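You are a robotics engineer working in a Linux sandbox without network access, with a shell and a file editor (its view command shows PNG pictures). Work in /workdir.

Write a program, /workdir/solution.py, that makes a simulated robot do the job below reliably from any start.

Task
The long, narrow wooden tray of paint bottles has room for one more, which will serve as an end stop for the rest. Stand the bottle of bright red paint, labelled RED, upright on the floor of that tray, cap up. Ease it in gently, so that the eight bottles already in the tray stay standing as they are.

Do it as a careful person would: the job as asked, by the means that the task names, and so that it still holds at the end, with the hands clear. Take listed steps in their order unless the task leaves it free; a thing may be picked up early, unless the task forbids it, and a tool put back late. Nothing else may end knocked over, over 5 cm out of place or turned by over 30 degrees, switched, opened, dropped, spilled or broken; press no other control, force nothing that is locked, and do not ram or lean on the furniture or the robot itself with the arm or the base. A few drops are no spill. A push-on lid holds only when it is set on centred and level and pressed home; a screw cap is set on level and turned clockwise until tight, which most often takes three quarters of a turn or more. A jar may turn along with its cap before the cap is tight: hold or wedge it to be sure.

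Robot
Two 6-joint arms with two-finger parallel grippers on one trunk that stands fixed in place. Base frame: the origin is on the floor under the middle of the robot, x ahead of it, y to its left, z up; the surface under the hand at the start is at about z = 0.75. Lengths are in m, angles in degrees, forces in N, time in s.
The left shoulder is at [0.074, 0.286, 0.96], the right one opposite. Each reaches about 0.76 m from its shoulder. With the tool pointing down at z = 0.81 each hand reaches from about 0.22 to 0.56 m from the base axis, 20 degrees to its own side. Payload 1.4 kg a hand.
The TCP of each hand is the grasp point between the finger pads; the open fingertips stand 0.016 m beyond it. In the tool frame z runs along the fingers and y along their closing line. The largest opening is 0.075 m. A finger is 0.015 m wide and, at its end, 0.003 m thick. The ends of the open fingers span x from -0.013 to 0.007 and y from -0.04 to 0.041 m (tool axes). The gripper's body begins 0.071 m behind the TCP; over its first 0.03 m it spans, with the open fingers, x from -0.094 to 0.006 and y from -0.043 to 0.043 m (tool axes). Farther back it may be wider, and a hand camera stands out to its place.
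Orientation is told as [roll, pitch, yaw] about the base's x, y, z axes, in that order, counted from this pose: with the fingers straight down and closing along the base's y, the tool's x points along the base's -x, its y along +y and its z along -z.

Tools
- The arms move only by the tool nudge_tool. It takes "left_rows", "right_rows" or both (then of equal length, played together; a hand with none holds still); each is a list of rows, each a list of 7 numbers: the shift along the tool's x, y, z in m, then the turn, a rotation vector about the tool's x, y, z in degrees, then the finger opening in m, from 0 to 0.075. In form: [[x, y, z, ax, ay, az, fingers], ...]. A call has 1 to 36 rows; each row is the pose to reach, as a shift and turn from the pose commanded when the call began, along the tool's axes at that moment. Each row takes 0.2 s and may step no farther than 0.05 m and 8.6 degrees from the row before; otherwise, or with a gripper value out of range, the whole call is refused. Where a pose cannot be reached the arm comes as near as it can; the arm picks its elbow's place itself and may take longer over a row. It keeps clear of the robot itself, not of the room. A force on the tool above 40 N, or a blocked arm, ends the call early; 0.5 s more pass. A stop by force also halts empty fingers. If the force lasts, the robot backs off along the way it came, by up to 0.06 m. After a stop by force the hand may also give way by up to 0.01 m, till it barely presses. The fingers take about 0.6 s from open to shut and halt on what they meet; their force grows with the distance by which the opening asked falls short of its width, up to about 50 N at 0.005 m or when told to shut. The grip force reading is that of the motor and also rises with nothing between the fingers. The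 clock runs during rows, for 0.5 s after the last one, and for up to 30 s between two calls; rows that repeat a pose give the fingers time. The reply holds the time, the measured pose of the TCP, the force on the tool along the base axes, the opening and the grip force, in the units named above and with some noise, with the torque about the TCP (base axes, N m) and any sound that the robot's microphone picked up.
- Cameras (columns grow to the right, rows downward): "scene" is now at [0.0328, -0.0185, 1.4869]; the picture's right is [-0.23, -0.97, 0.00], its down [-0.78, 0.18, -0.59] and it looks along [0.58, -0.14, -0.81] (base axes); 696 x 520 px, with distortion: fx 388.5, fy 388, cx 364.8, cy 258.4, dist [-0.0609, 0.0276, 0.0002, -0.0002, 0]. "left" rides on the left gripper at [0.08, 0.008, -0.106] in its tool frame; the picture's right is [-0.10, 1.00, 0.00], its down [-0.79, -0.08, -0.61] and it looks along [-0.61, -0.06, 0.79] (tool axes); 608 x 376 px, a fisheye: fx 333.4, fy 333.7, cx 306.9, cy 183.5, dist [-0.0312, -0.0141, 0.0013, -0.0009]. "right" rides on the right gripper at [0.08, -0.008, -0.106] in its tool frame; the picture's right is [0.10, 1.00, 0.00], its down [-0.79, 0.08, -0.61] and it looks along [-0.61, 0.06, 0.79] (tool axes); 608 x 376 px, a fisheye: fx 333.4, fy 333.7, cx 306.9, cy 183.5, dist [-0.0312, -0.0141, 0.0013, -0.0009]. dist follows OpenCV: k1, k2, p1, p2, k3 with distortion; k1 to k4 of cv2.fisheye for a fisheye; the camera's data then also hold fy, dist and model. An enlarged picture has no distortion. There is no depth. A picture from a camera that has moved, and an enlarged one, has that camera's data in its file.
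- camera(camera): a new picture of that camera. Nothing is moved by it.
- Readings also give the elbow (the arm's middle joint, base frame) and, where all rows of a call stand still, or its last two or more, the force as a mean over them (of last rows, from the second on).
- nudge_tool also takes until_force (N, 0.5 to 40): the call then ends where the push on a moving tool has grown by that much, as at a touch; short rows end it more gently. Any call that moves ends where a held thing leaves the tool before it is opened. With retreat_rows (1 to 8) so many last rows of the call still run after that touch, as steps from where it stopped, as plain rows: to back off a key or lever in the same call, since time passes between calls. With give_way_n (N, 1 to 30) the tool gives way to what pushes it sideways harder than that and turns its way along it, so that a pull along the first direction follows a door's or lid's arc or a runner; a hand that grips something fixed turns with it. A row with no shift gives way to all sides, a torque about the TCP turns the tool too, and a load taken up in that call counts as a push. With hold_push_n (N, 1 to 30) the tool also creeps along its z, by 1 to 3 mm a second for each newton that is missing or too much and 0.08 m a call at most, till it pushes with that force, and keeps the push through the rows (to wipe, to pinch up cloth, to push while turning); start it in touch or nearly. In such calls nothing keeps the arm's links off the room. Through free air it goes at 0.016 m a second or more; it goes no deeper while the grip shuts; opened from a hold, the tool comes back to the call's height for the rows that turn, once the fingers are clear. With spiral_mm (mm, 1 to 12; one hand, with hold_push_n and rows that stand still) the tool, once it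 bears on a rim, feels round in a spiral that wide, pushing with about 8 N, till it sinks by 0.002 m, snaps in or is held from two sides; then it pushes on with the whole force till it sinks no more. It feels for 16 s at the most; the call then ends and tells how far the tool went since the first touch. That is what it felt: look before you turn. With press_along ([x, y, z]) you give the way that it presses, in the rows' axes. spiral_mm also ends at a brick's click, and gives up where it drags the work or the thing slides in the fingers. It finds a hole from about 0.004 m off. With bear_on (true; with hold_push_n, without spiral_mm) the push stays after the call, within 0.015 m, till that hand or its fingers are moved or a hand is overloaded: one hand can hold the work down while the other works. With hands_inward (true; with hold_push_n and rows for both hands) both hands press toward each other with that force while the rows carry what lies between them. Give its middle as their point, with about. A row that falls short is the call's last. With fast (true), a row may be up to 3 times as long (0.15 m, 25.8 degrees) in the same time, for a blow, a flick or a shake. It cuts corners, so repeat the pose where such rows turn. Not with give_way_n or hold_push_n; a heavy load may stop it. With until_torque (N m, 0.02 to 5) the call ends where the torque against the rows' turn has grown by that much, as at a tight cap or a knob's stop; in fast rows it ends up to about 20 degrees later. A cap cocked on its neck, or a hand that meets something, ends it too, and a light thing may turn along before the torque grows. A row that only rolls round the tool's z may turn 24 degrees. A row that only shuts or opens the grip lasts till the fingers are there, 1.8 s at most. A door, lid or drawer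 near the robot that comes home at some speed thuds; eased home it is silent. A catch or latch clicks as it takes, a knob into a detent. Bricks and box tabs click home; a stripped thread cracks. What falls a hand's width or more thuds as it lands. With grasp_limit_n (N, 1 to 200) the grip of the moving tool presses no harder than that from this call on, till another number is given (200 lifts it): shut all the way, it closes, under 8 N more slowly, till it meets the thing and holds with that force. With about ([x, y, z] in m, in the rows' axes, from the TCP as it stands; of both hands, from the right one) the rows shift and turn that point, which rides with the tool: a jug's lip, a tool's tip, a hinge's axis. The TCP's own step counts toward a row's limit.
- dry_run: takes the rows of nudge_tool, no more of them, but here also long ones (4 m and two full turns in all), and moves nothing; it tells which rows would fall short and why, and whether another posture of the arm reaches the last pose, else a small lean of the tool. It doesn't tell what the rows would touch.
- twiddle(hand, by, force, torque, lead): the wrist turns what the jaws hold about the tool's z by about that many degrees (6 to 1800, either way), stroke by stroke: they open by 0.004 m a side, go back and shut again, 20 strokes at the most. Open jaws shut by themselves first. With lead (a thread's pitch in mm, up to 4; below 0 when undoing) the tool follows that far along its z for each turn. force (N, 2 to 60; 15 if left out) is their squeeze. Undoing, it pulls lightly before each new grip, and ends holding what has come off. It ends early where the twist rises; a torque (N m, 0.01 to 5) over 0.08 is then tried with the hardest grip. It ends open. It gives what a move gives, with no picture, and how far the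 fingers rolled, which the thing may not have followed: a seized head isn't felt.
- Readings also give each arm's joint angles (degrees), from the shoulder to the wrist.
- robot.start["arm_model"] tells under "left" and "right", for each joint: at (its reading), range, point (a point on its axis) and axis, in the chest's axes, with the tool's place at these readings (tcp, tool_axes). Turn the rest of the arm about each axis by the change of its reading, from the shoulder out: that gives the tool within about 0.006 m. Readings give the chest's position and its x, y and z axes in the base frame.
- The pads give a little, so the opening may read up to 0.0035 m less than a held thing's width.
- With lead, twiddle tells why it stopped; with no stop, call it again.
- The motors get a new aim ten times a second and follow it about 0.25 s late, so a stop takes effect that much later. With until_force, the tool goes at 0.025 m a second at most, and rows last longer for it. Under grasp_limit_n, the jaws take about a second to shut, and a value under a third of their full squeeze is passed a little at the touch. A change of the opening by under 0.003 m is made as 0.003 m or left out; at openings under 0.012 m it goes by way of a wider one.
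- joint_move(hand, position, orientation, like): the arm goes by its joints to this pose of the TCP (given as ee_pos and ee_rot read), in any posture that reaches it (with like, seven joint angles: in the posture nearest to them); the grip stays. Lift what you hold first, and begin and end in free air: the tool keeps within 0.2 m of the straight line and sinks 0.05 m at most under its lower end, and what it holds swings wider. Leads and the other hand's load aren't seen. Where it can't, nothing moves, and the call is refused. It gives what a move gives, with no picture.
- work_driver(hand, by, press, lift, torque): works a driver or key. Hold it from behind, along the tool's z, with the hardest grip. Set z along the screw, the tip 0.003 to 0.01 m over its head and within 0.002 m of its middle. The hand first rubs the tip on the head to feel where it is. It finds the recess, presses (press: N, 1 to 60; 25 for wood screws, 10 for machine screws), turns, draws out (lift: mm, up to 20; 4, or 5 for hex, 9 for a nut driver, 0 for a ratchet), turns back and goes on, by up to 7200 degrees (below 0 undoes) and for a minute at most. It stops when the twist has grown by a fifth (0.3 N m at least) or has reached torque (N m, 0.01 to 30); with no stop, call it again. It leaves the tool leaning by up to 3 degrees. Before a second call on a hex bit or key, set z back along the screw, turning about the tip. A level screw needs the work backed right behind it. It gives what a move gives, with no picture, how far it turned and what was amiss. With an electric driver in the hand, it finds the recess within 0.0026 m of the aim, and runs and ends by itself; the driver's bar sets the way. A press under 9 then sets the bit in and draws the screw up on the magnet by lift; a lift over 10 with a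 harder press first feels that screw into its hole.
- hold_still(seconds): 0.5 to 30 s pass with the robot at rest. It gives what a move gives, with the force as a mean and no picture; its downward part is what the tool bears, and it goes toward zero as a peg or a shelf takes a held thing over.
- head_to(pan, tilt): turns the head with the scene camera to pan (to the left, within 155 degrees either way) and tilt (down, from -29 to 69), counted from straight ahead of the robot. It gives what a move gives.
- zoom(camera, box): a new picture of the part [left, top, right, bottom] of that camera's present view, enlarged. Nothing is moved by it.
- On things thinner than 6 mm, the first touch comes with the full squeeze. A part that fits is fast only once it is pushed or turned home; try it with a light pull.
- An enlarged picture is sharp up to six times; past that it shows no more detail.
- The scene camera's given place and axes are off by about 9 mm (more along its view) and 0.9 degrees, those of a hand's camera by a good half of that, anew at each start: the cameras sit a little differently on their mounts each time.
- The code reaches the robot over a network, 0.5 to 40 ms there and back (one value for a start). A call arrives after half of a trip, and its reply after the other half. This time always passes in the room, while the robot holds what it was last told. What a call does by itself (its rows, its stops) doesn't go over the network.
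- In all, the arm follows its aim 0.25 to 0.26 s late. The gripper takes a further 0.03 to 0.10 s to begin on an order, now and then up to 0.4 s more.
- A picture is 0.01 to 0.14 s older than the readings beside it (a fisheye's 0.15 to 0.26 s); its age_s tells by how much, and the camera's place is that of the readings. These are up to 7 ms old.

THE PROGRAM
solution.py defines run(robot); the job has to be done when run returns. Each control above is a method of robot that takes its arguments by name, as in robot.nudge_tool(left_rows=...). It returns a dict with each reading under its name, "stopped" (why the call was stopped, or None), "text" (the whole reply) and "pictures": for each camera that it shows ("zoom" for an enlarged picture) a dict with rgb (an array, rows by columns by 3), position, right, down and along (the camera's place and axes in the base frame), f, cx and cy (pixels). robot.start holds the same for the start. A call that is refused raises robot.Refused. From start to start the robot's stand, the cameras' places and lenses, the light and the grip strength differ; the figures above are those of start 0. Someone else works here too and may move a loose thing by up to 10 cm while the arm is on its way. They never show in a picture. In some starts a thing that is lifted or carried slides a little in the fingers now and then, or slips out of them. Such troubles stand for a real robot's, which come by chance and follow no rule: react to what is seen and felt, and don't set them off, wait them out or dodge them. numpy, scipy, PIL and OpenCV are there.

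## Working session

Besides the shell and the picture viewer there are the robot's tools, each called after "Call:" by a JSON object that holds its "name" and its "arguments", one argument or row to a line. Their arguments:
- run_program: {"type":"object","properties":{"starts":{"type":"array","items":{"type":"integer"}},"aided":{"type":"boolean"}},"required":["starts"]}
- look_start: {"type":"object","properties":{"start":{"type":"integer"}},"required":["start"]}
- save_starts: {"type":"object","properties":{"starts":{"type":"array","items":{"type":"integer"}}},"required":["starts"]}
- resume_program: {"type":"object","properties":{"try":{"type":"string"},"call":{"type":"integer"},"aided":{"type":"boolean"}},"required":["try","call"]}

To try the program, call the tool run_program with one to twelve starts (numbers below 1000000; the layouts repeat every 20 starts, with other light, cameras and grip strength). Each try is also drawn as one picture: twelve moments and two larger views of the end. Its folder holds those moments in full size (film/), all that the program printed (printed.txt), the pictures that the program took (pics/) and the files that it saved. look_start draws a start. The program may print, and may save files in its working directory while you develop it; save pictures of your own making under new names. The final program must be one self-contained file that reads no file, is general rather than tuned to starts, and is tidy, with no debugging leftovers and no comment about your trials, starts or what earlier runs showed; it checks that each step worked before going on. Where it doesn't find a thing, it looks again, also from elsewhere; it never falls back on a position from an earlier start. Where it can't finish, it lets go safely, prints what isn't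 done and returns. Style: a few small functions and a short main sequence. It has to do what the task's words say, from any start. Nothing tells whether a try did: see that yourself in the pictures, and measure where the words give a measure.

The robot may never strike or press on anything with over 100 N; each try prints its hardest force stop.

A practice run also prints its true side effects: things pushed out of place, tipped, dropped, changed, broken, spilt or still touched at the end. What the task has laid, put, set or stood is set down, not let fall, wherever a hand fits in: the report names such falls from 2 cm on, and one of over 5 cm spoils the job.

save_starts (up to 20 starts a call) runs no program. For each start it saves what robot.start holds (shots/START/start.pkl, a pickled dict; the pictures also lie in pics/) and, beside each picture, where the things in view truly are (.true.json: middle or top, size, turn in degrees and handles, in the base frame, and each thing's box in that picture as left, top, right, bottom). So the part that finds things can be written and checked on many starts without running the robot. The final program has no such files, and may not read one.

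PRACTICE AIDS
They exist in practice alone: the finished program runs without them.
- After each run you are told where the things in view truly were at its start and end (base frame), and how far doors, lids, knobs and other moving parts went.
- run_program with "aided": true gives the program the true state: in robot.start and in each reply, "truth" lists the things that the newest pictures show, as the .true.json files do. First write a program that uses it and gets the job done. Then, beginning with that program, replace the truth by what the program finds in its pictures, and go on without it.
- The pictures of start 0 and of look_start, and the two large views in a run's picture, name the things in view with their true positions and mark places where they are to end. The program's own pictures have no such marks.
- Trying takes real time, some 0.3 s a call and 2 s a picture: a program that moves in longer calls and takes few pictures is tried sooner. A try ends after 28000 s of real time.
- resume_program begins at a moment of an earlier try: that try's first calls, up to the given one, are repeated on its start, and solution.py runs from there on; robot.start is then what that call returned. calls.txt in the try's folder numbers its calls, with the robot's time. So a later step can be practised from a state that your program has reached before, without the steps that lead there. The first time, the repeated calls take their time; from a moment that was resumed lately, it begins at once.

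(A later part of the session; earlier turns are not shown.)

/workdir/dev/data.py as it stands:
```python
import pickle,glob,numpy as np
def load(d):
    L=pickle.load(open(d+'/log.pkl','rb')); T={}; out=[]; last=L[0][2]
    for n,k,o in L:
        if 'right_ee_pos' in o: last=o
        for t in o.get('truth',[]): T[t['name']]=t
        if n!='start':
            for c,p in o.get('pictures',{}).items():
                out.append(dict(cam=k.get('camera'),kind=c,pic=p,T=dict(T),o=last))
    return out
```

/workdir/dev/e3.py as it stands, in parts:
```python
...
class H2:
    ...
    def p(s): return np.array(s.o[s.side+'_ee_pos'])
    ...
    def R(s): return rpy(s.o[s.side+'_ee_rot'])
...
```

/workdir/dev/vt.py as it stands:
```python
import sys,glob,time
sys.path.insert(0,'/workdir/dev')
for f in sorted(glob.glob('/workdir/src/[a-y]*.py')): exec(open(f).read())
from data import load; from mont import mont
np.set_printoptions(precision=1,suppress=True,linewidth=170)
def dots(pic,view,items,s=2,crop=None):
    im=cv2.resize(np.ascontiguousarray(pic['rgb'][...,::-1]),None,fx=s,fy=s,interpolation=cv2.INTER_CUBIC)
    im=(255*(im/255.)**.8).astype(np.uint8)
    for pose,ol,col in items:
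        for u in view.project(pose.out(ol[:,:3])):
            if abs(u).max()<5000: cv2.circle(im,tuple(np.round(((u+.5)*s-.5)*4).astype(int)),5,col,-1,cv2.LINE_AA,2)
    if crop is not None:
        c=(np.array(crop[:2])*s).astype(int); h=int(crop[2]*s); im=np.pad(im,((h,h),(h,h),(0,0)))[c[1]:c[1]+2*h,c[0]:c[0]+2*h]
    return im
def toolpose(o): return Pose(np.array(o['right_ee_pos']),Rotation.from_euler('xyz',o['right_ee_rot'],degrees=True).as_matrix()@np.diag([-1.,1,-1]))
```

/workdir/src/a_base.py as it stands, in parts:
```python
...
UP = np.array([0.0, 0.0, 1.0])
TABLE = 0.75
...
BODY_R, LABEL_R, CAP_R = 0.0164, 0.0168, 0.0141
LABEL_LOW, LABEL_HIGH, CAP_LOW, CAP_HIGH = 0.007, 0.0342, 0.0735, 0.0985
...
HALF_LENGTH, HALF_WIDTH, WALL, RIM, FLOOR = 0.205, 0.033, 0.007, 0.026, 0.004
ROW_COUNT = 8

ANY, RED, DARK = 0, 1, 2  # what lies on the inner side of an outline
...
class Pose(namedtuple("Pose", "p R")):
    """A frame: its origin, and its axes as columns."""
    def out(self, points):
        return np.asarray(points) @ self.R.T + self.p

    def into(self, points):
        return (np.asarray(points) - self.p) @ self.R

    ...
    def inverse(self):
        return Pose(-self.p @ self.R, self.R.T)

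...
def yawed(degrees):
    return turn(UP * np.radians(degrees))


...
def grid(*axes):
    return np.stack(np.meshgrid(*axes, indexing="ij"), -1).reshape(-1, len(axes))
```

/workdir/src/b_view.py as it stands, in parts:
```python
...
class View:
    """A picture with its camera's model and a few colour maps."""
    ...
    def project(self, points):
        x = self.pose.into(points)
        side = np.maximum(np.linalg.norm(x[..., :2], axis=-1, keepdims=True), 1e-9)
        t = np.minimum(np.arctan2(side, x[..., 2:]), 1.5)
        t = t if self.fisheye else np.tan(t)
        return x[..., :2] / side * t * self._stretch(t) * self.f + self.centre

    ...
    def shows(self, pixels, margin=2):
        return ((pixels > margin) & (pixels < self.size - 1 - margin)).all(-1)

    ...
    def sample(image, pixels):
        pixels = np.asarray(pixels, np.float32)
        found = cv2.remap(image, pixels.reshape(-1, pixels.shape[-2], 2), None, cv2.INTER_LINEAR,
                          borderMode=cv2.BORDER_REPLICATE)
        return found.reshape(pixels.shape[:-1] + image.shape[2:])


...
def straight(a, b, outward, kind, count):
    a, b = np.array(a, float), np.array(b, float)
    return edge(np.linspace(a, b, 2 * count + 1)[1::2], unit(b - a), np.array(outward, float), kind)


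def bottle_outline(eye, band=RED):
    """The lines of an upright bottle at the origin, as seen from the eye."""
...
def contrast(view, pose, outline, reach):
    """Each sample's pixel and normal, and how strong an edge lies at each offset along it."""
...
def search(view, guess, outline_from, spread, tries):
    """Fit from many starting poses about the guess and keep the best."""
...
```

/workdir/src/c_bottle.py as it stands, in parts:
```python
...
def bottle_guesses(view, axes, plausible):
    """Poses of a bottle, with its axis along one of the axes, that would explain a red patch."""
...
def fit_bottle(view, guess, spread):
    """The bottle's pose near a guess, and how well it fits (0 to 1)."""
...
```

View /tmp/a.png

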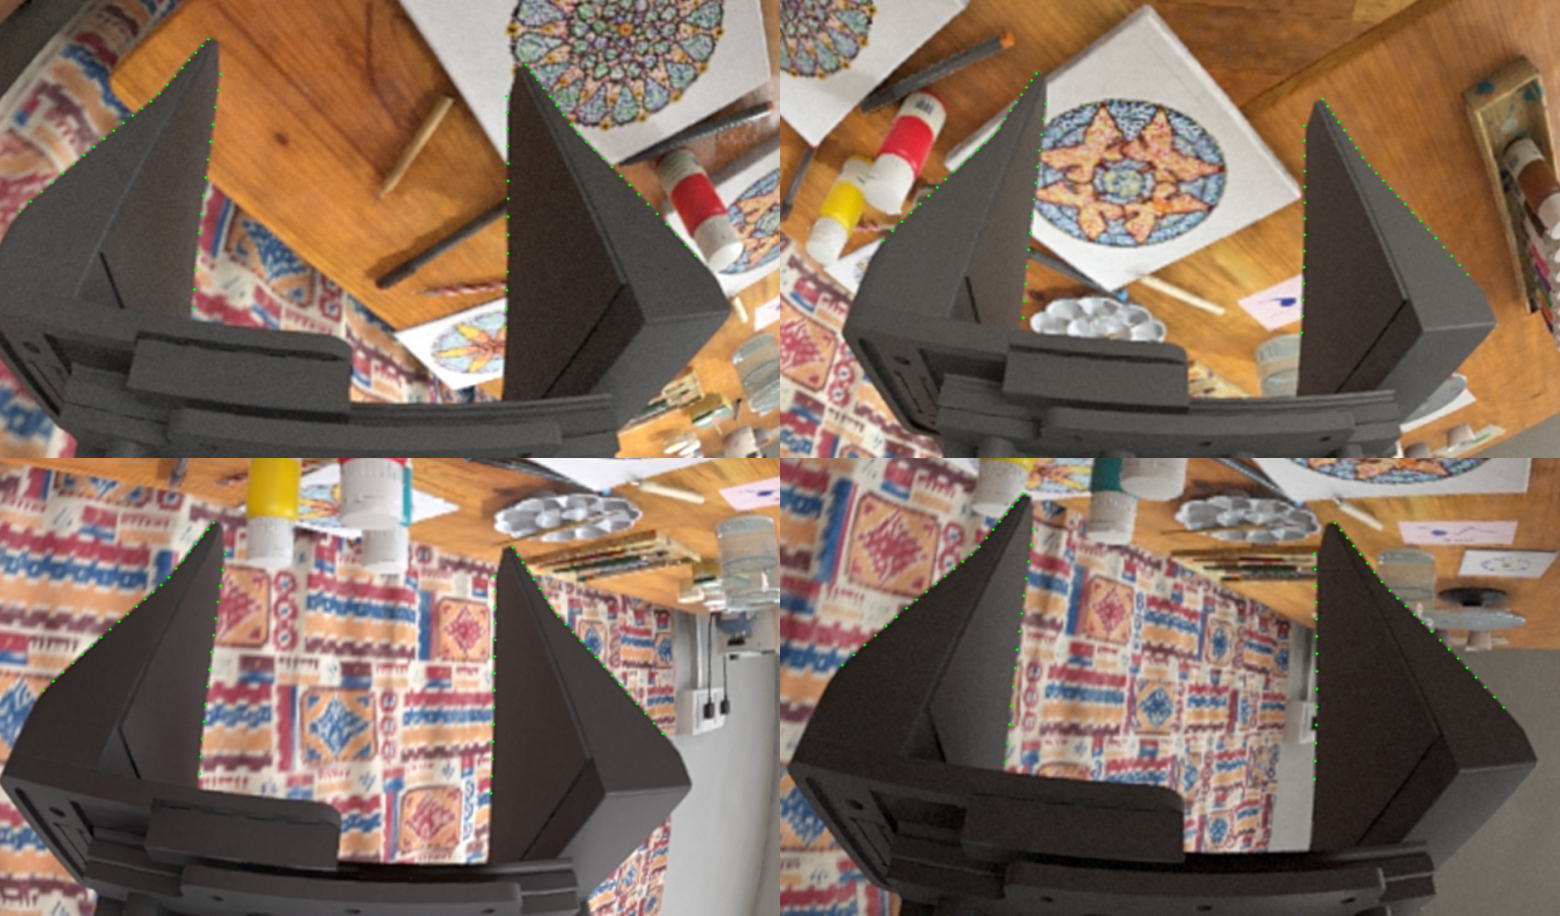

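```bash
cd /workdir; cat > src/d_tray.py <<'E'
# ---------------------------------------------------------------- finding the tray
# The tray's frame lies on the table under the middle of its free end; x runs along the row.

Tray = namedtuple("Tray", "pose row")  # row: how far along x each bottle stands


def hidden_by_bottles(points, eye, feet):
    """Which points lie behind upright bottles with these feet, as seen from the eye."""
    to_eye = (eye - points)[:, None]
    start = points[:, None] - feet
    flat = np.maximum((to_eye[..., :2] ** 2).sum(-1), 1e-12)
    nearest = -(start[..., :2] * to_eye[..., :2]).sum(-1) / flat
    miss = ((start[..., :2] + nearest[..., None] * to_eye[..., :2]) ** 2).sum(-1)
    hidden = np.zeros(len(points), bool)
    for radius, low, high in ((BODY_R - 0.001, 0, CAP_LOW - 0.005), (CAP_R - 0.001, CAP_LOW - 0.005, CAP_HIGH - 0.001)):
        half = np.sqrt(np.maximum(radius**2 - miss, 0) / flat)
        enter, leave = np.maximum(nearest - half, 0), nearest + half
        z = start[..., 2] + np.array([enter, leave]) * to_eye[..., 2]
        hidden |= ((leave > enter) & (z.max(0) > low) & (z.min(0) < high)).any(1)
    return hidden


def hidden_by_walls(points, eye):
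    """Which points inside the tray lie behind its rim, as seen from the eye."""
    at_rim = points + (eye - points) * ((RIM - points[:, 2:]) / (eye[2] - points[:, 2:]))
    inside = (points[:, 2] > FLOOR / 2) & (points[:, 2] < RIM - 0.004)
    return inside & ((np.abs(at_rim[:, 1]) > HALF_WIDTH - WALL) | (at_rim[:, 0] < WALL))


def rim_outline(eye):
    """The long walls' and the free end's lines, as seen from the eye."""
    lines, outer, inner, far = [], HALF_WIDTH, HALF_WIDTH - WALL, 2 * HALF_LENGTH
    for side in (-1, 1):
        faces_eye = side * eye[1] > outer
        for y, z in ((outer - 0.001, 0.001) if faces_eye else (outer - 0.001, RIM - 0.001), (inner + 0.001, RIM - 0.001)):
            lines += [straight([WALL, side * y, z], [0.1, side * y, z], [0, side, 0], ANY, 14),
                      straight([0.1, side * y, z], [far - WALL, side * y, z], [0, side, 0], ANY, 12)]
    for x, z in ((0.001, 0.001 if eye[0] < 0 else RIM - 0.001), (WALL - 0.001, RIM - 0.001)):
        lines.append(straight([x, -inner, z], [x, inner, z], [-1, 0, 0], ANY, 12))
    return np.vstack(lines)


def tray_outline(eye, row):
    """The visible lines of the tray and its bottles."""
    feet = np.column_stack([row, 0 * row, 0 * row + FLOOR])
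    lines = [rim_outline(eye)]
    for k, foot in enumerate(feet):
        lines.append((bottle_outline(eye - foot, ANY) + np.r_[foot, np.zeros(7)])[::1 if k < 2 else 2])
    lines = np.vstack(lines)
    return lines[~(hidden_by_bottles(lines[:, :3], eye, feet) | hidden_by_walls(lines[:, :3], eye))]


def find_row(view):
    """The middle and the direction of the row of pale caps, roughly, and how clear it is."""
    pitch, cell = 2.5 * BODY_R, 0.004
    x, y = np.arange(0.15, 0.95, cell), np.arange(-0.4, 0.7, cell)
    pixels = view.project(grid(x, y, [TABLE + FLOOR + CAP_HIGH]).reshape(len(x), len(y), 3))
    pale = view.sample(view.pale, pixels) * view.shows(pixels)
    span = np.arange(-55, 56) * cell
    best = (-1, None, None)
    for yaw in range(0, 180, 2):
        u, v, _ = (grid(span, span, [0]) @ yawed(yaw)).T.reshape(3, len(span), len(span))
        u, v, end = np.abs(u), np.abs(v), pitch * ROW_COUNT / 2
        caps = (u < end - 0.005) & (v < 0.009)
        around = ((u < end) & (v > 0.028) & (v < 0.045)) | ((u > end + 0.008) & (u < end + 0.05) & (v < 0.028))
        score = cv2.filter2D(pale, -1, (caps / caps.sum() - 1.5 * around / around.sum()).astype(np.float32))
        i, j = np.unravel_index(score.argmax(), score.shape)
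        best = max(best, (score[i, j], np.array([x[i], y[j], TABLE]), yaw), key=lambda found: found[0])
    return best


def cap_positions(view, pose):
    """How far along the tray each cap lies; neighbours are at least a bottle's width apart."""
    eye, x = pose.into(view.pose.p), np.arange(WALL + BODY_R - 0.008, 2 * HALF_LENGTH - WALL, 0.001)
    outline = bottle_outline(eye - [HALF_LENGTH, 0, FLOOR], ANY)
    outline = outline[outline[:, 2] >= CAP_LOW]
    score = []
    for foot in x:
        at = pose * Pose(np.array([foot, 0, FLOOR]), np.eye(3))
        strength = contrast(view, at, outline, 1)[2].max(1)
        score.append((strength / (strength + 8)).mean() * view.sample(view.pale, view.project(at.out([UP * CAP_HIGH])))[0])
    row, score = [], np.array(score)
    while score.max() > 0.25 and len(row) <= ROW_COUNT:
        row.append(x[score.argmax()])
        print('  cap',round(row[-1],3),round(score.max(),2))
        score[np.abs(x - row[-1]) < 1.9 * BODY_R] = 0
    return np.sort(row)


E
cat >> src/b_view.py <<'E'
def finger_outline(gap):
    """The silhouette of both fingers in the tool's frame, as the hand's camera sees it."""
    tip, bend, root, inner_tip, inner_root = FINGER + [0, gap / 2, 0]
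    one = np.vstack([straight(tip, bend, [0, 1, 0], DARK, 8), straight(bend, root, [0, 1, 0], DARK, 14),
                     straight(inner_tip, inner_root, [0, -1, 0], DARK, 14)])
    return np.vstack([one, one * [1, -1, 1, 1, -1, 1, 1, -1, 1, 1]])


E
sed -i 's/^ROW_COUNT = 8/ROW_COUNT = 8\n# A finger in the tool frame, y counted from its pad: three points on its back, two on its pad.\nFINGER = np.array([[0.0077, 0.0015, 0.0147], [0.0088, 0.006, -0.0151], [0.0096, 0.0205, -0.0523],\n                   [-0.0028, 0, 0.018], [-0.0399, 0, -0.0343]])/' src/a_base.py
cat > dev/t5.py <<'E'
exec(open('dev/vt.py').read())
I=Pose(np.zeros(3),np.eye(3)); sp=np.array([.005,.004,.004,.006,.006,.006])
for s in (1,3,4,5,6,7,8,9):
    D=load(f'runs/005_start{s}'); o=[]
    for d in D[4:6]:
        v=View(d['pic']); v.pose=toolpose(d['o']).inverse()*v.pose
        f,q=search(v,I,lambda p:finger_outline(.075),sp,12); o.append((f.p*1000,round(float(q),2)))
    print(s,*o,end=' ')
    for d in D[7],D[12]:
        v=View(d['pic']); v.pose=f.inverse()*toolpose(d['o']).inverse()*v.pose
        g=bottle_guesses(v,[np.array([-.67,0,-.74])],lambda o,r,dist,a:dist)[0][1]; p,q=fit_bottle(v,g,[.02,.02,.02,.1,.1,.1])
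        b=p.into(np.zeros(3)); c=p.out([0,0,b[2]])
        print('| h',round(b[2]*1000,1),'off',c*1000,'ax',np.degrees([np.arcsin(p.R[1,2]),np.arctan2(-p.R[0,2],-p.R[2,2])]),round(q,2),end=' ')
    print()
    v=View(D[0]['pic']); t=time.time(); sc,mid,yaw=find_row(v); br=np.array(D[0]['T']['brown paint bottle']['centre'])
    print('    row',round(float(sc),2),(mid-br)[:2]*1000-101.5,yaw,round(time.time()-t,1))
E
python3 dev/t5.py
```

```text
1 (array([ 2. ,  0.6, -3.5]), 0.84) (array([ 1.7,  0.6, -3.5]), 0.84) | h 59.8 off [-2.   0.6  1.8] ax [ 0.4 42.1] 0.47 | h 60.1 off [-1.3  0.6  1.2] ax [ 0.4 42.5] 0.38 
    row 0.87 [ 1.5 18.5] 44 0.2
3 (array([-1.3, -4.5,  1.8]), 0.91) (array([-1.3, -4.7,  2.1]), 0.85) | h 58.0 off [-2.4  0.7  2.2] ax [ 1.9 42.5] 0.52 | h 58.0 off [-1.8  0.6  1.7] ax [ 1.8 42.6] 0.43 
    row 0.86 [-7.5 -2.5] 46 0.2
4 (array([-5.3, -3.2,  1.4]), 0.84) (array([-5.2, -3.3,  1.4]), 0.85) | h 57.1 off [-0.2 -0.1  0.2] ax [ 0.1 41.1] 0.5 | h 57.2 off [-0.9  0.5  0.8] ax [ 0.2 41.7] 0.34 
    row 0.88 [-2.5  6.5] 46 0.2
5 (array([10.1,  4.3, -1.3]), 0.86) (array([10.3,  4.1, -1.5]), 0.87) | h 66.3 off [-2.2  0.2  2.1] ax [-2.1 43.3] 0.48 | h 97.0 off [ 0.2  0.6 -0.1] ax [ 1.4 43.2] 0.6 
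    row 0.91 [-10.5  -4.5] 44 0.2
6 (array([ 1.5, -6.9,  0.4]), 0.89) (array([ 1.1, -6.7,  0.6]), 0.86) | h 66.5 off [ 0.9 -0.4 -0.8] ax [-1.5 44.4] 0.61 | h 66.2 off [ 0.1 -0.7 -0. ] ax [-1.4 45. ] 0.58 
    row 0.85 [-3.5  5.5] 46 0.2
7 (array([ 0.8, -0.7,  1.3]), 0.85) (array([ 1.1, -0.6,  1.5]), 0.87) | h 58.7 off [ 0.7  0.6 -0.6] ax [ 2.6 41.3] 0.55 | h 58.8 off [ 0.7  1.  -0.6] ax [ 2.7 41.9] 0.48 
    row 0.9 [5.5 2.5] 44 0.2
8 (array([-11.2,   2.1,   2.5]), 0.77) (array([-11.3,   2.3,   3.4]), 0.8) | h 72.1 off [-2.5  0.8  2.6] ax [ 0.3 45.9] 0.47 | h 72.0 off [-2.8  1.1  3. ] ax [ 0.3 46.4] 0.47 
    row 0.93 [-18.5  -8.5] 44 0.2
9 (array([ 7.5, -1.7, -2.5]), 0.86) (array([ 7.2, -1.4, -2.5]), 0.82) | h 56.9 off [-1.5  0.2  1.3] ax [-0.8 41.5] 0.48 | h 56.7 off [-1.3 -0.2  1.2] ax [-0.8 41.6] 0.35 
    row 0.85 [  8.5 -18.5] 46 0.2
```

```bash
cd /workdir && ls -la . src dev runs && cat src/a_base.py src/b_view.py
```

```text
.:
total 48
drwxr-xr-x  8 agent agent 4096 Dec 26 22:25 .
drwxr-xr-x 22 root  root  4096 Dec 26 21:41 ..
drwxr-xr-x  2 agent agent 4096 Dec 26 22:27 dev
drwxr-xr-x  2 agent agent 4096 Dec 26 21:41 pics
drwxr-xr-x 16 agent agent 4096 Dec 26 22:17 runs
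drwxr-xr-x 22 agent agent 4096 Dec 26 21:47 shots
-rw-r--r--  1 agent agent 9044 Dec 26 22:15 solution.py
drwxr-xr-x  2 agent agent 4096 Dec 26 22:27 src
drwxr-xr-x  3 agent agent 4096 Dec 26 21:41 start0
-rw-r--r--  1 agent agent  599 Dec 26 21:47 tab.py

dev:
total 84
drwxr-xr-x 2 agent agent 4096 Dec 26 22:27 .
drwxr-xr-x 8 agent agent 4096 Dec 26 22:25 ..
-rw-r--r-- 1 agent agent 1459 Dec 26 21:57 cam.py
-rw-r--r-- 1 agent agent  400 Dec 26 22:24 data.py
-rw-r--r-- 1 agent agent 1573 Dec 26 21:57 e1.py
-rw-r--r-- 1 agent agent 2475 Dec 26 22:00 e2.py
-rw-r--r-- 1 agent agent 4247 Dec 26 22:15 e3.py
-rw-r--r-- 1 agent agent 1715 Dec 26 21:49 kin.py
-rw-r--r-- 1 agent agent  614 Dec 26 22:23 lag.py
-rw-r--r-- 1 agent agent 1623 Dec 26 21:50 lib0.py
-rw-r--r-- 1 agent agent  631 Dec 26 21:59 mont.py
-rw-r--r-- 1 agent agent 1675 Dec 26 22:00 ov.py
-rw-r--r-- 1 agent agent  717 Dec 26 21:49 reach.py
-rw-r--r-- 1 agent agent  467 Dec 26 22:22 slip.py
-rw-r--r-- 1 agent agent  728 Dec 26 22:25 t1.py
-rw-r--r-- 1 agent agent 1724 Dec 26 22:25 t2.py
-rw-r--r-- 1 agent agent  995 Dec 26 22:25 t3.py
-rw-r--r-- 1 agent agent 2281 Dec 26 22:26 t4.py
-rw-r--r-- 1 agent agent 1033 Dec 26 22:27 t5.py
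-rw-r--r-- 1 agent agent  939 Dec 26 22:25 vt.py

runs:
total 64
drwxr-xr-x 16 agent agent 4096 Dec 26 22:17 .
drwxr-xr-x  8 agent agent 4096 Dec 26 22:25 ..
drwxr-xr-x  4 agent agent 4096 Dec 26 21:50 002_start2
drwxr-xr-x  4 agent agent 4096 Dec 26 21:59 003_start2
drwxr-xr-x  4 agent agent 4096 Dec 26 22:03 004_start0
drwxr-xr-x  4 agent agent 4096 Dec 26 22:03 004_start1
drwxr-xr-x  4 agent agent 4096 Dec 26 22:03 004_start2
drwxr-xr-x  4 agent agent 4096 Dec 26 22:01 004_start3
drwxr-xr-x  4 agent agent 4096 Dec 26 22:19 005_start1
drwxr-xr-x  4 agent agent 4096 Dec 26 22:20 005_start3
drwxr-xr-x  4 agent agent 4096 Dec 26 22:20 005_start4
drwxr-xr-x  4 agent agent 4096 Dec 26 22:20 005_start5
drwxr-xr-x  4 agent agent 4096 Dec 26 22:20 005_start6
drwxr-xr-x  4 agent agent 4096 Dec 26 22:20 005_start7
drwxr-xr-x  4 agent agent 4096 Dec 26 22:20 005_start8
drwxr-xr-x  4 agent agent 4096 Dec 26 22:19 005_start9

src:
total 36
drwxr-xr-x 2 agent agent 4096 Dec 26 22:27 .
drwxr-xr-x 8 agent agent 4096 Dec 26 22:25 ..
-rw-r--r-- 1 agent agent 2474 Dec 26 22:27 a_base.py
-rw-r--r-- 1 agent agent 8523 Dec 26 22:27 b_view.py
-rw-r--r-- 1 agent agent 2771 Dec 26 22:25 c_bottle.py
-rw-r--r-- 1 agent agent 4699 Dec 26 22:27 d_tray.py
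"""Stand the red paint bottle in the free end of the tray of paint bottles.

The head camera finds the bottle and the tray. The right hand's camera then measures both
against the fingers, by fitting their outlines to its pictures. The bottle is carried low
and in short steps, and the way it sits in the fingers is measured anew after every step.
"""
from collections import namedtuple

import cv2
import numpy as np
from scipy.spatial.transform import Rotation

UP = np.array([0.0, 0.0, 1.0])
TABLE = 0.75

# A paint bottle: radii, and heights over its foot.
BODY_R, LABEL_R, CAP_R = 0.0164, 0.0168, 0.0141
LABEL_LOW, LABEL_HIGH, CAP_LOW, CAP_HIGH = 0.007, 0.0342, 0.0735, 0.0985
# The tray: outer half sizes, wall, and heights over the table.
HALF_LENGTH, HALF_WIDTH, WALL, RIM, FLOOR = 0.205, 0.033, 0.007, 0.026, 0.004
ROW_COUNT = 8
# A finger in the tool frame, y counted from its pad: three points on its back, two on its pad.
FINGER = np.array([[0.0077, 0.0015, 0.0147], [0.0088, 0.006, -0.0151], [0.0096, 0.0205, -0.0523],
                   [-0.0028, 0, 0.018], [-0.0399, 0, -0.0343]])

ANY, RED, DARK = 0, 1, 2  # what lies on the inner side of an outline


class Failed(Exception):
    """A step did not work out."""


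# ---------------------------------------------------------------- geometry

class Pose(namedtuple("Pose", "p R")):
    """A frame: its origin, and its axes as columns."""

    def out(self, points):
        return np.asarray(points) @ self.R.T + self.p

    def into(self, points):
        return (np.asarray(points) - self.p) @ self.R

    def __mul__(self, other):
        return Pose(self.out(other.p), self.R @ other.R)

    def inverse(self):
        return Pose(-self.p @ self.R, self.R.T)

    def shifted(self, shift):
        return Pose(self.p + shift, self.R)


def unit(v):
    return v / np.maximum(np.linalg.norm(v, axis=-1, keepdims=True), 1e-12)


def turn(vector):
    return Rotation.from_rotvec(vector).as_matrix()


def turn_vector(R):
    return Rotation.from_matrix(R).as_rotvec()


def yawed(degrees):
    return turn(UP * np.radians(degrees))


def turn_between(a, b):
    axis = np.cross(a, b)
    return turn(unit(axis) * np.arctan2(np.linalg.norm(axis), a @ b))


def heading_of(v):
    return np.degrees(np.arctan2(v[1], v[0]))


def tilt_of(pose):
    return np.degrees(np.arccos(np.clip(pose.R[2, 2], -1, 1)))


def grid(*axes):
    return np.stack(np.meshgrid(*axes, indexing="ij"), -1).reshape(-1, len(axes))


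# ---------------------------------------------------------------- pictures

class View:
    """A picture with its camera's model and a few colour maps."""

    def __init__(self, picture):
        axes = np.array([picture["right"], picture["down"], picture["along"]], float).T
        self.pose = Pose(np.array(picture["position"], float), Rotation.from_matrix(axes).as_matrix())
        self.f = np.array([picture["f"], picture.get("fy", picture["f"])])
        self.centre = np.array([picture["cx"], picture["cy"]])
        self.fisheye = picture.get("model") == "fisheye"
        self.k = np.array(picture.get("dist", np.zeros(4)), float)
        rgb = cv2.GaussianBlur(np.asarray(picture["rgb"], np.float32), (0, 0), 0.7)
        self.rgb = rgb * (100 / max(float(rgb.max(2).mean()), 20))
        self.size = np.array(rgb.shape[1::-1])
        r, g, b = np.moveaxis(self.rgb + 8, 2, 0)
        self.red = ((r > 2.9 * g) & (r > 2.4 * b) & (r > 45)).astype(np.float32)
        self.pale = (np.clip((b / r - 0.5) * 5, 0, 1) * np.clip((g / r - 0.7) * 10, 0, 1)
                     * np.clip((g - 45) / 25, 0, 1) * np.clip((r / b - 0.7) * 10, 0, 1))

    def _stretch(self, t):
        k = self.k
        return 1 + k[0] * t**2 + k[1] * t**4 + (k[2] * t**6 + k[3] * t**8 if self.fisheye else 0)

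    def project(self, points):
        x = self.pose.into(points)
        side = np.maximum(np.linalg.norm(x[..., :2], axis=-1, keepdims=True), 1e-9)
        t = np.minimum(np.arctan2(side, x[..., 2:]), 1.5)
        t = t if self.fisheye else np.tan(t)
        return x[..., :2] / side * t * self._stretch(t) * self.f + self.centre

    def ray(self, pixels):
        x = (np.asarray(pixels, float) - self.centre) / self.f
        t = side = np.maximum(np.linalg.norm(x, axis=-1, keepdims=True), 1e-9)
        for _ in range(8):
            t = side / self._stretch(t)
        t = t if self.fisheye else np.arctan(t)
        return np.concatenate([x / side * np.sin(t), np.cos(t)], -1) @ self.pose.R.T

    def at_height(self, pixels, z):
        ray = self.ray(pixels)
        return self.pose.p + ray * (z - self.pose.p[2]) / ray[..., 2:]

    def shows(self, pixels, margin=2):
        return ((pixels > margin) & (pixels < self.size - 1 - margin)).all(-1)

    @staticmethod
    def sample(image, pixels):
        pixels = np.asarray(pixels, np.float32)
        found = cv2.remap(image, pixels.reshape(-1, pixels.shape[-2], 2), None, cv2.INTER_LINEAR,
                          borderMode=cv2.BORDER_REPLICATE)
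        return found.reshape(pixels.shape[:-1] + image.shape[2:])


# ---------------------------------------------------------------- fitting outlines
# An outline is an array with one row per sample: point, tangent, outward direction, kind.

def edge(points, tangent, outward, kind):
    columns = [np.broadcast_to(v, points.shape) for v in (points, tangent, outward)]
    return np.column_stack(columns + [np.full(len(points), kind)])


def straight(a, b, outward, kind, count):
    a, b = np.array(a, float), np.array(b, float)
    return edge(np.linspace(a, b, 2 * count + 1)[1::2], unit(b - a), np.array(outward, float), kind)


def bottle_outline(eye, band=RED):
    """The lines of an upright bottle at the origin, as seen from the eye."""
    facing = np.arctan2(eye[1], eye[0])
    distance = max(np.hypot(eye[0], eye[1]), 1.1 * BODY_R)

    def radial(angles):
        return np.column_stack([np.cos(facing + angles), np.sin(facing + angles), 0 * angles])

    def arc(radius, height, outward, kind, span=1.05, count=10):
        out = radial(np.linspace(-span, span, count))
        return edge(out * radius + UP * height, np.cross(UP, out), outward, kind)

    def flanks(radius, low, high, kind, count):
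        out = radial(np.repeat([-1, 1], count) * np.arccos(radius / distance))
        return edge(out * radius + np.outer(np.tile(np.linspace(low, high, count), 2), UP), UP, out, kind)

    lid = radial(np.linspace(-1.2, 1.2, 10) + (np.pi if eye[2] > CAP_HIGH else 0))
    return np.vstack([
        arc(LABEL_R, LABEL_LOW, UP, band), arc(LABEL_R, LABEL_HIGH, -UP, band),
        arc(CAP_R, CAP_LOW, UP, band), arc(BODY_R - 0.001, 0.0005, -UP, band, 0.8, 6),
        flanks(BODY_R, LABEL_HIGH + 0.002, CAP_LOW - 0.009, band, 10),
        flanks(LABEL_R, LABEL_LOW + 0.002, LABEL_HIGH - 0.002, ANY, 7),
        flanks(CAP_R, CAP_LOW + 0.003, CAP_HIGH - 0.008, ANY, 4),
        edge(lid * (CAP_R - 0.0005) + UP * CAP_HIGH, np.cross(UP, lid), UP, ANY)])


def contrast(view, pose, outline, reach):
    """Each sample's pixel and normal, and how strong an edge lies at each offset along it."""
    point, tangent, outward, kind = outline[:, :3], outline[:, 3:6], outline[:, 6:9], outline[:, 9:]
    pixel = view.project(pose.out(point))
    along = unit(view.project(pose.out(point + 1e-4 * tangent)) - pixel)
    normal = along[:, ::-1] * [1, -1]
    normal *= np.sign(((view.project(pose.out(point + 1e-4 * outward)) - pixel) * normal).sum(1))[:, None]
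    line = pixel[:, None] + np.arange(-reach - 1, reach + 2)[:, None] * normal[:, None]
    colour = np.mean([view.sample(view.rgb, line + k * along[:, None]) for k in (-2, 0, 2)], 0)
    step = (colour[:, :-2] - colour[:, 2:]) / np.sqrt(colour[:, 1:-1].max(2, keepdims=True) / 100 + 0.1)
    strength = np.where(kind == RED, step[..., 0] - step[..., 1],
                        np.where(kind == DARK, -step[..., 0], np.linalg.norm(step, axis=2) / 1.7))
    return pixel, normal, np.maximum(strength, 0) * view.shows(line[:, 1:-1])


def fit(view, guess, outline_from, spread, reaches, start=None):
    """Move a model from its guessed pose until its outline lies on the picture's edges.

    spread: the doubt in the guess, as three shifts and three turns. Gives the pose and
    the share of the outline that has found an edge.
    """
    pose, support = start or guess, 0.0
    for reach in reaches:
        outline = outline_from(pose)
        if len(outline):
            outline = outline[view.shows(view.project(pose.out(outline[:, :3])), 3)]
        if len(outline) < 20:
            return pose, 0.0
        pixel, normal, strength = contrast(view, pose, outline, reach)
        peaks = (strength[:, 1:-1] >= strength[:, :-2]) & (strength[:, 1:-1] > strength[:, 2:])
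        before, peak, after = strength[:, :-2], strength[:, 1:-1], strength[:, 2:]
        offset = np.arange(1 - reach, reach) + (after - before) / np.maximum(4 * peak - 2 * before - 2 * after, 1e-6)
        weight = peaks * peak**2 / (peak**2 + 8**2)
        points = pose.out(outline[:, :3])
        motions = [*np.eye(3), *np.cross(np.eye(3)[:, None], points - pose.p)]
        slope = np.column_stack([((view.project(points + 1e-5 * m) - pixel) * normal).sum(1) * 1e5 for m in motions])
        away = np.r_[pose.p - guess.p, turn_vector(pose.R @ guess.R.T)]
        step, prior = np.zeros(6), np.diag(1 / np.square(spread))
        for width in np.geomspace(reach / 2, max(reach / 6, 0.8), 8):
            match = weight * np.exp(-0.5 * ((offset - (slope @ step)[:, None]) / width) ** 2)
            total = match.sum(1)
            aim = (match * offset).sum(1) / np.maximum(total, 1e-9)
            trust = total / (total + 0.3) / (4 * width**2)
            step = np.linalg.solve(slope.T * trust @ slope + prior, slope.T @ (trust * aim) - prior @ away)
        pose, support = Pose(pose.p + step[:3], turn(step[3:]) @ pose.R), match.max(1).mean()
    return pose, support


def search(view, guess, outline_from, spread, tries):
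    """Fit from many starting poses about the guess and keep the best."""
    chance = np.random.default_rng(0)
    best = fit(view, guess, outline_from, spread, (12, 8, 4))
    for k in range(tries):
        about, scale = (guess, 1.0) if k < 0.7 * tries else (best[0], 0.5)
        step = chance.normal(size=6) * spread * scale
        start = Pose(about.p + step[:3], turn(0.6 * step[3:]) @ about.R)
        best = max(best, fit(view, guess, outline_from, spread, (14, 8, 4), start), key=lambda found: found[1])
    return fit(view, guess, outline_from, spread, (5, 4, 4), best[0])


def finger_outline(gap):
    """The silhouette of both fingers in the tool's frame, as the hand's camera sees it."""
    tip, bend, root, inner_tip, inner_root = FINGER + [0, gap / 2, 0]
    one = np.vstack([straight(tip, bend, [0, 1, 0], DARK, 8), straight(bend, root, [0, 1, 0], DARK, 14),
                     straight(inner_tip, inner_root, [0, -1, 0], DARK, 14)])
    return np.vstack([one, one * [1, -1, 1, 1, -1, 1, 1, -1, 1, 1]])
```

```bash
cd /workdir && cat src/c_bottle.py src/d_tray.py && cat dev/vt.py dev/data.py dev/mont.py
```

```text
# ---------------------------------------------------------------- finding the red bottle

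def bottle_colours(view, pose):
    """How well the picture shows a red body with a pale label and a pale cap at this pose."""
    eye = pose.into(view.pose.p)
    front, side = unit(eye * [1, 1, 0]), unit(np.cross(UP, eye))

    def share(image, radius, low, high, angles=(-0.8, -0.4, 0, 0.4, 0.8)):
        a, h = grid(angles, np.linspace(low, high, 5)).T[..., None]
        pixels = view.project(pose.out(radius * (np.cos(a) * front + np.sin(a) * side) + h * UP))
        seen = view.shows(pixels)
        return view.sample(image, pixels)[seen].mean() if seen.sum() > 4 else 0.5

    body = share(view.red, BODY_R, LABEL_HIGH + 0.004, CAP_LOW - 0.012)
    spill = share(view.red, BODY_R + 0.006, LABEL_HIGH, CAP_LOW, (-1.57, 1.57))
    label = share(view.pale, BODY_R, LABEL_LOW + 0.003, LABEL_HIGH - 0.003)
    cap = share(view.pale, CAP_R, CAP_LOW + 0.005, CAP_HIGH - 0.003)
    return body * (1 - spill) * (0.6 * min(1.5 * label, 1) + 0.4 * cap)


def red_patches(view):
    """The pixels of each sizeable patch of bright red, largest first."""
    mask = cv2.morphologyEx(view.red.astype(np.uint8), cv2.MORPH_OPEN, np.ones((3, 3), np.uint8))
    count, labels, stats, _ = cv2.connectedComponentsWithStats(mask)
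    order = 1 + np.argsort(-stats[1:count, cv2.CC_STAT_AREA])[:25]
    return [np.argwhere(labels == i)[:, ::-1] for i in order if stats[i, cv2.CC_STAT_AREA] > 15]


def bottle_guesses(view, axes, plausible):
    """Poses of a bottle, with its axis along one of the axes, that would explain a red patch."""
    guesses = []
    for patch in red_patches(view):
        rays = view.ray(patch)
        ray = unit(rays.mean(0))
        for axis in axes:
            across = rays @ unit(np.cross(ray, axis))
            distance = 2 * BODY_R * 0.86 / max(np.ptp(np.percentile(across, [5, 95])), 1e-4)
            middle = view.pose.p + ray * plausible(view.pose.p, ray, distance, axis)
            shift = BODY_R * 0.75 * (axis @ ray) / max(np.linalg.norm(np.cross(axis, ray)), 0.3)
            pose = Pose(middle - axis * ((LABEL_HIGH + CAP_LOW) / 2 + shift), turn_between(UP, axis))
            if np.isfinite(pose.p).all():
                guesses.append((bottle_colours(view, pose), pose))
    return sorted(guesses, key=lambda guess: -guess[0])


def fit_bottle(view, guess, spread):
    """The bottle's pose near a guess, and how well it fits (0 to 1)."""
    reach = int(np.clip(0.005 * view.f[0] / np.linalg.norm(guess.p - view.pose.p), 4, 12))
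    pose, support = fit(view, guess, lambda at: bottle_outline(at.into(view.pose.p)), spread,
                        (reach, reach, reach // 2 + 2, 4, 4))
    return pose, support * bottle_colours(view, pose)


# ---------------------------------------------------------------- finding the tray
# The tray's frame lies on the table under the middle of its free end; x runs along the row.

Tray = namedtuple("Tray", "pose row")  # row: how far along x each bottle stands


def hidden_by_bottles(points, eye, feet):
    """Which points lie behind upright bottles with these feet, as seen from the eye."""
    to_eye = (eye - points)[:, None]
    start = points[:, None] - feet
    flat = np.maximum((to_eye[..., :2] ** 2).sum(-1), 1e-12)
    nearest = -(start[..., :2] * to_eye[..., :2]).sum(-1) / flat
    miss = ((start[..., :2] + nearest[..., None] * to_eye[..., :2]) ** 2).sum(-1)
    hidden = np.zeros(len(points), bool)
    for radius, low, high in ((BODY_R - 0.001, 0, CAP_LOW - 0.005), (CAP_R - 0.001, CAP_LOW - 0.005, CAP_HIGH - 0.001)):
        half = np.sqrt(np.maximum(radius**2 - miss, 0) / flat)
        enter, leave = np.maximum(nearest - half, 0), nearest + half
        z = start[..., 2] + np.array([enter, leave]) * to_eye[..., 2]
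        hidden |= ((leave > enter) & (z.max(0) > low) & (z.min(0) < high)).any(1)
    return hidden


def hidden_by_walls(points, eye):
    """Which points inside the tray lie behind its rim, as seen from the eye."""
    at_rim = points + (eye - points) * ((RIM - points[:, 2:]) / (eye[2] - points[:, 2:]))
    inside = (points[:, 2] > FLOOR / 2) & (points[:, 2] < RIM - 0.004)
    return inside & ((np.abs(at_rim[:, 1]) > HALF_WIDTH - WALL) | (at_rim[:, 0] < WALL))


def rim_outline(eye):
    """The long walls' and the free end's lines, as seen from the eye."""
    lines, outer, inner, far = [], HALF_WIDTH, HALF_WIDTH - WALL, 2 * HALF_LENGTH
    for side in (-1, 1):
        faces_eye = side * eye[1] > outer
        for y, z in ((outer - 0.001, 0.001) if faces_eye else (outer - 0.001, RIM - 0.001), (inner + 0.001, RIM - 0.001)):
            lines += [straight([WALL, side * y, z], [0.1, side * y, z], [0, side, 0], ANY, 14),
                      straight([0.1, side * y, z], [far - WALL, side * y, z], [0, side, 0], ANY, 12)]
    for x, z in ((0.001, 0.001 if eye[0] < 0 else RIM - 0.001), (WALL - 0.001, RIM - 0.001)):
        lines.append(straight([x, -inner, z], [x, inner, z], [-1, 0, 0], ANY, 12))
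    return np.vstack(lines)


def tray_outline(eye, row):
    """The visible lines of the tray and its bottles."""
    feet = np.column_stack([row, 0 * row, 0 * row + FLOOR])
    lines = [rim_outline(eye)]
    for k, foot in enumerate(feet):
        lines.append((bottle_outline(eye - foot, ANY) + np.r_[foot, np.zeros(7)])[::1 if k < 2 else 2])
    lines = np.vstack(lines)
    return lines[~(hidden_by_bottles(lines[:, :3], eye, feet) | hidden_by_walls(lines[:, :3], eye))]


def find_row(view):
    """The middle and the direction of the row of pale caps, roughly, and how clear it is."""
    pitch, cell = 2.5 * BODY_R, 0.004
    x, y = np.arange(0.15, 0.95, cell), np.arange(-0.4, 0.7, cell)
    pixels = view.project(grid(x, y, [TABLE + FLOOR + CAP_HIGH]).reshape(len(x), len(y), 3))
    pale = view.sample(view.pale, pixels) * view.shows(pixels)
    span = np.arange(-55, 56) * cell
    best = (-1, None, None)
    for yaw in range(0, 180, 2):
        u, v, _ = (grid(span, span, [0]) @ yawed(yaw)).T.reshape(3, len(span), len(span))
        u, v, end = np.abs(u), np.abs(v), pitch * ROW_COUNT / 2
        caps = (u < end - 0.005) & (v < 0.009)
        around = ((u < end) & (v > 0.028) & (v < 0.045)) | ((u > end + 0.008) & (u < end + 0.05) & (v < 0.028))
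        score = cv2.filter2D(pale, -1, (caps / caps.sum() - 1.5 * around / around.sum()).astype(np.float32))
        i, j = np.unravel_index(score.argmax(), score.shape)
        best = max(best, (score[i, j], np.array([x[i], y[j], TABLE]), yaw), key=lambda found: found[0])
    return best


def cap_positions(view, pose):
    """How far along the tray each cap lies; neighbours are at least a bottle's width apart."""
    eye, x = pose.into(view.pose.p), np.arange(WALL + BODY_R - 0.008, 2 * HALF_LENGTH - WALL, 0.001)
    outline = bottle_outline(eye - [HALF_LENGTH, 0, FLOOR], ANY)
    outline = outline[outline[:, 2] >= CAP_LOW]
    score = []
    for foot in x:
        at = pose * Pose(np.array([foot, 0, FLOOR]), np.eye(3))
        strength = contrast(view, at, outline, 1)[2].max(1)
        score.append((strength / (strength + 8)).mean() * view.sample(view.pale, view.project(at.out([UP * CAP_HIGH])))[0])
    row, score = [], np.array(score)
    while score.max() > 0.25 and len(row) <= ROW_COUNT:
        row.append(x[score.argmax()])
        print('  cap',round(row[-1],3),round(score.max(),2))
        score[np.abs(x - row[-1]) < 1.9 * BODY_R] = 0
    return np.sort(row)


import sys,glob,time
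sys.path.insert(0,'/workdir/dev')
for f in sorted(glob.glob('/workdir/src/[a-y]*.py')): exec(open(f).read())
from data import load; from mont import mont
np.set_printoptions(precision=1,suppress=True,linewidth=170)
def dots(pic,view,items,s=2,crop=None):
    im=cv2.resize(np.ascontiguousarray(pic['rgb'][...,::-1]),None,fx=s,fy=s,interpolation=cv2.INTER_CUBIC)
    im=(255*(im/255.)**.8).astype(np.uint8)
    for pose,ol,col in items:
        for u in view.project(pose.out(ol[:,:3])):
            if abs(u).max()<5000: cv2.circle(im,tuple(np.round(((u+.5)*s-.5)*4).astype(int)),5,col,-1,cv2.LINE_AA,2)
    if crop is not None:
        c=(np.array(crop[:2])*s).astype(int); h=int(crop[2]*s); im=np.pad(im,((h,h),(h,h),(0,0)))[c[1]:c[1]+2*h,c[0]:c[0]+2*h]
    return im
def toolpose(o): return Pose(np.array(o['right_ee_pos']),Rotation.from_euler('xyz',o['right_ee_rot'],degrees=True).as_matrix()@np.diag([-1.,1,-1]))
import pickle,glob,numpy as np
def load(d):
    L=pickle.load(open(d+'/log.pkl','rb')); T={}; out=[]; last=L[0][2]
    for n,k,o in L:
        if 'right_ee_pos' in o: last=o
        for t in o.get('truth',[]): T[t['name']]=t
        if n!='start':
            for c,p in o.get('pictures',{}).items():
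                out.append(dict(cam=k.get('camera'),kind=c,pic=p,T=dict(T),o=last))
    return out
import sys,cv2,numpy as np
def mont(ims,out,cols=2,w=696):
    ims=[cv2.imread(i) if isinstance(i,str) else i for i in ims]
    ims=[cv2.resize(i,(w,int(i.shape[0]*w/i.shape[1])),interpolation=cv2.INTER_AREA if i.shape[1]>w else cv2.INTER_CUBIC) for i in ims]
    rows=[]
    for k in range(0,len(ims),cols):
        r=ims[k:k+cols]; h=max(i.shape[0] for i in r)
        r=[np.pad(i,((0,h-i.shape[0]),(0,0),(0,0))) for i in r]+[np.zeros((h,w,3),np.uint8)]*(cols-len(r))
        rows.append(np.hstack(r))
    cv2.imwrite(out,np.vstack(rows))
if __name__=='__main__': mont(sys.argv[4:],sys.argv[1],int(sys.argv[2]),int(sys.argv[3]))
```

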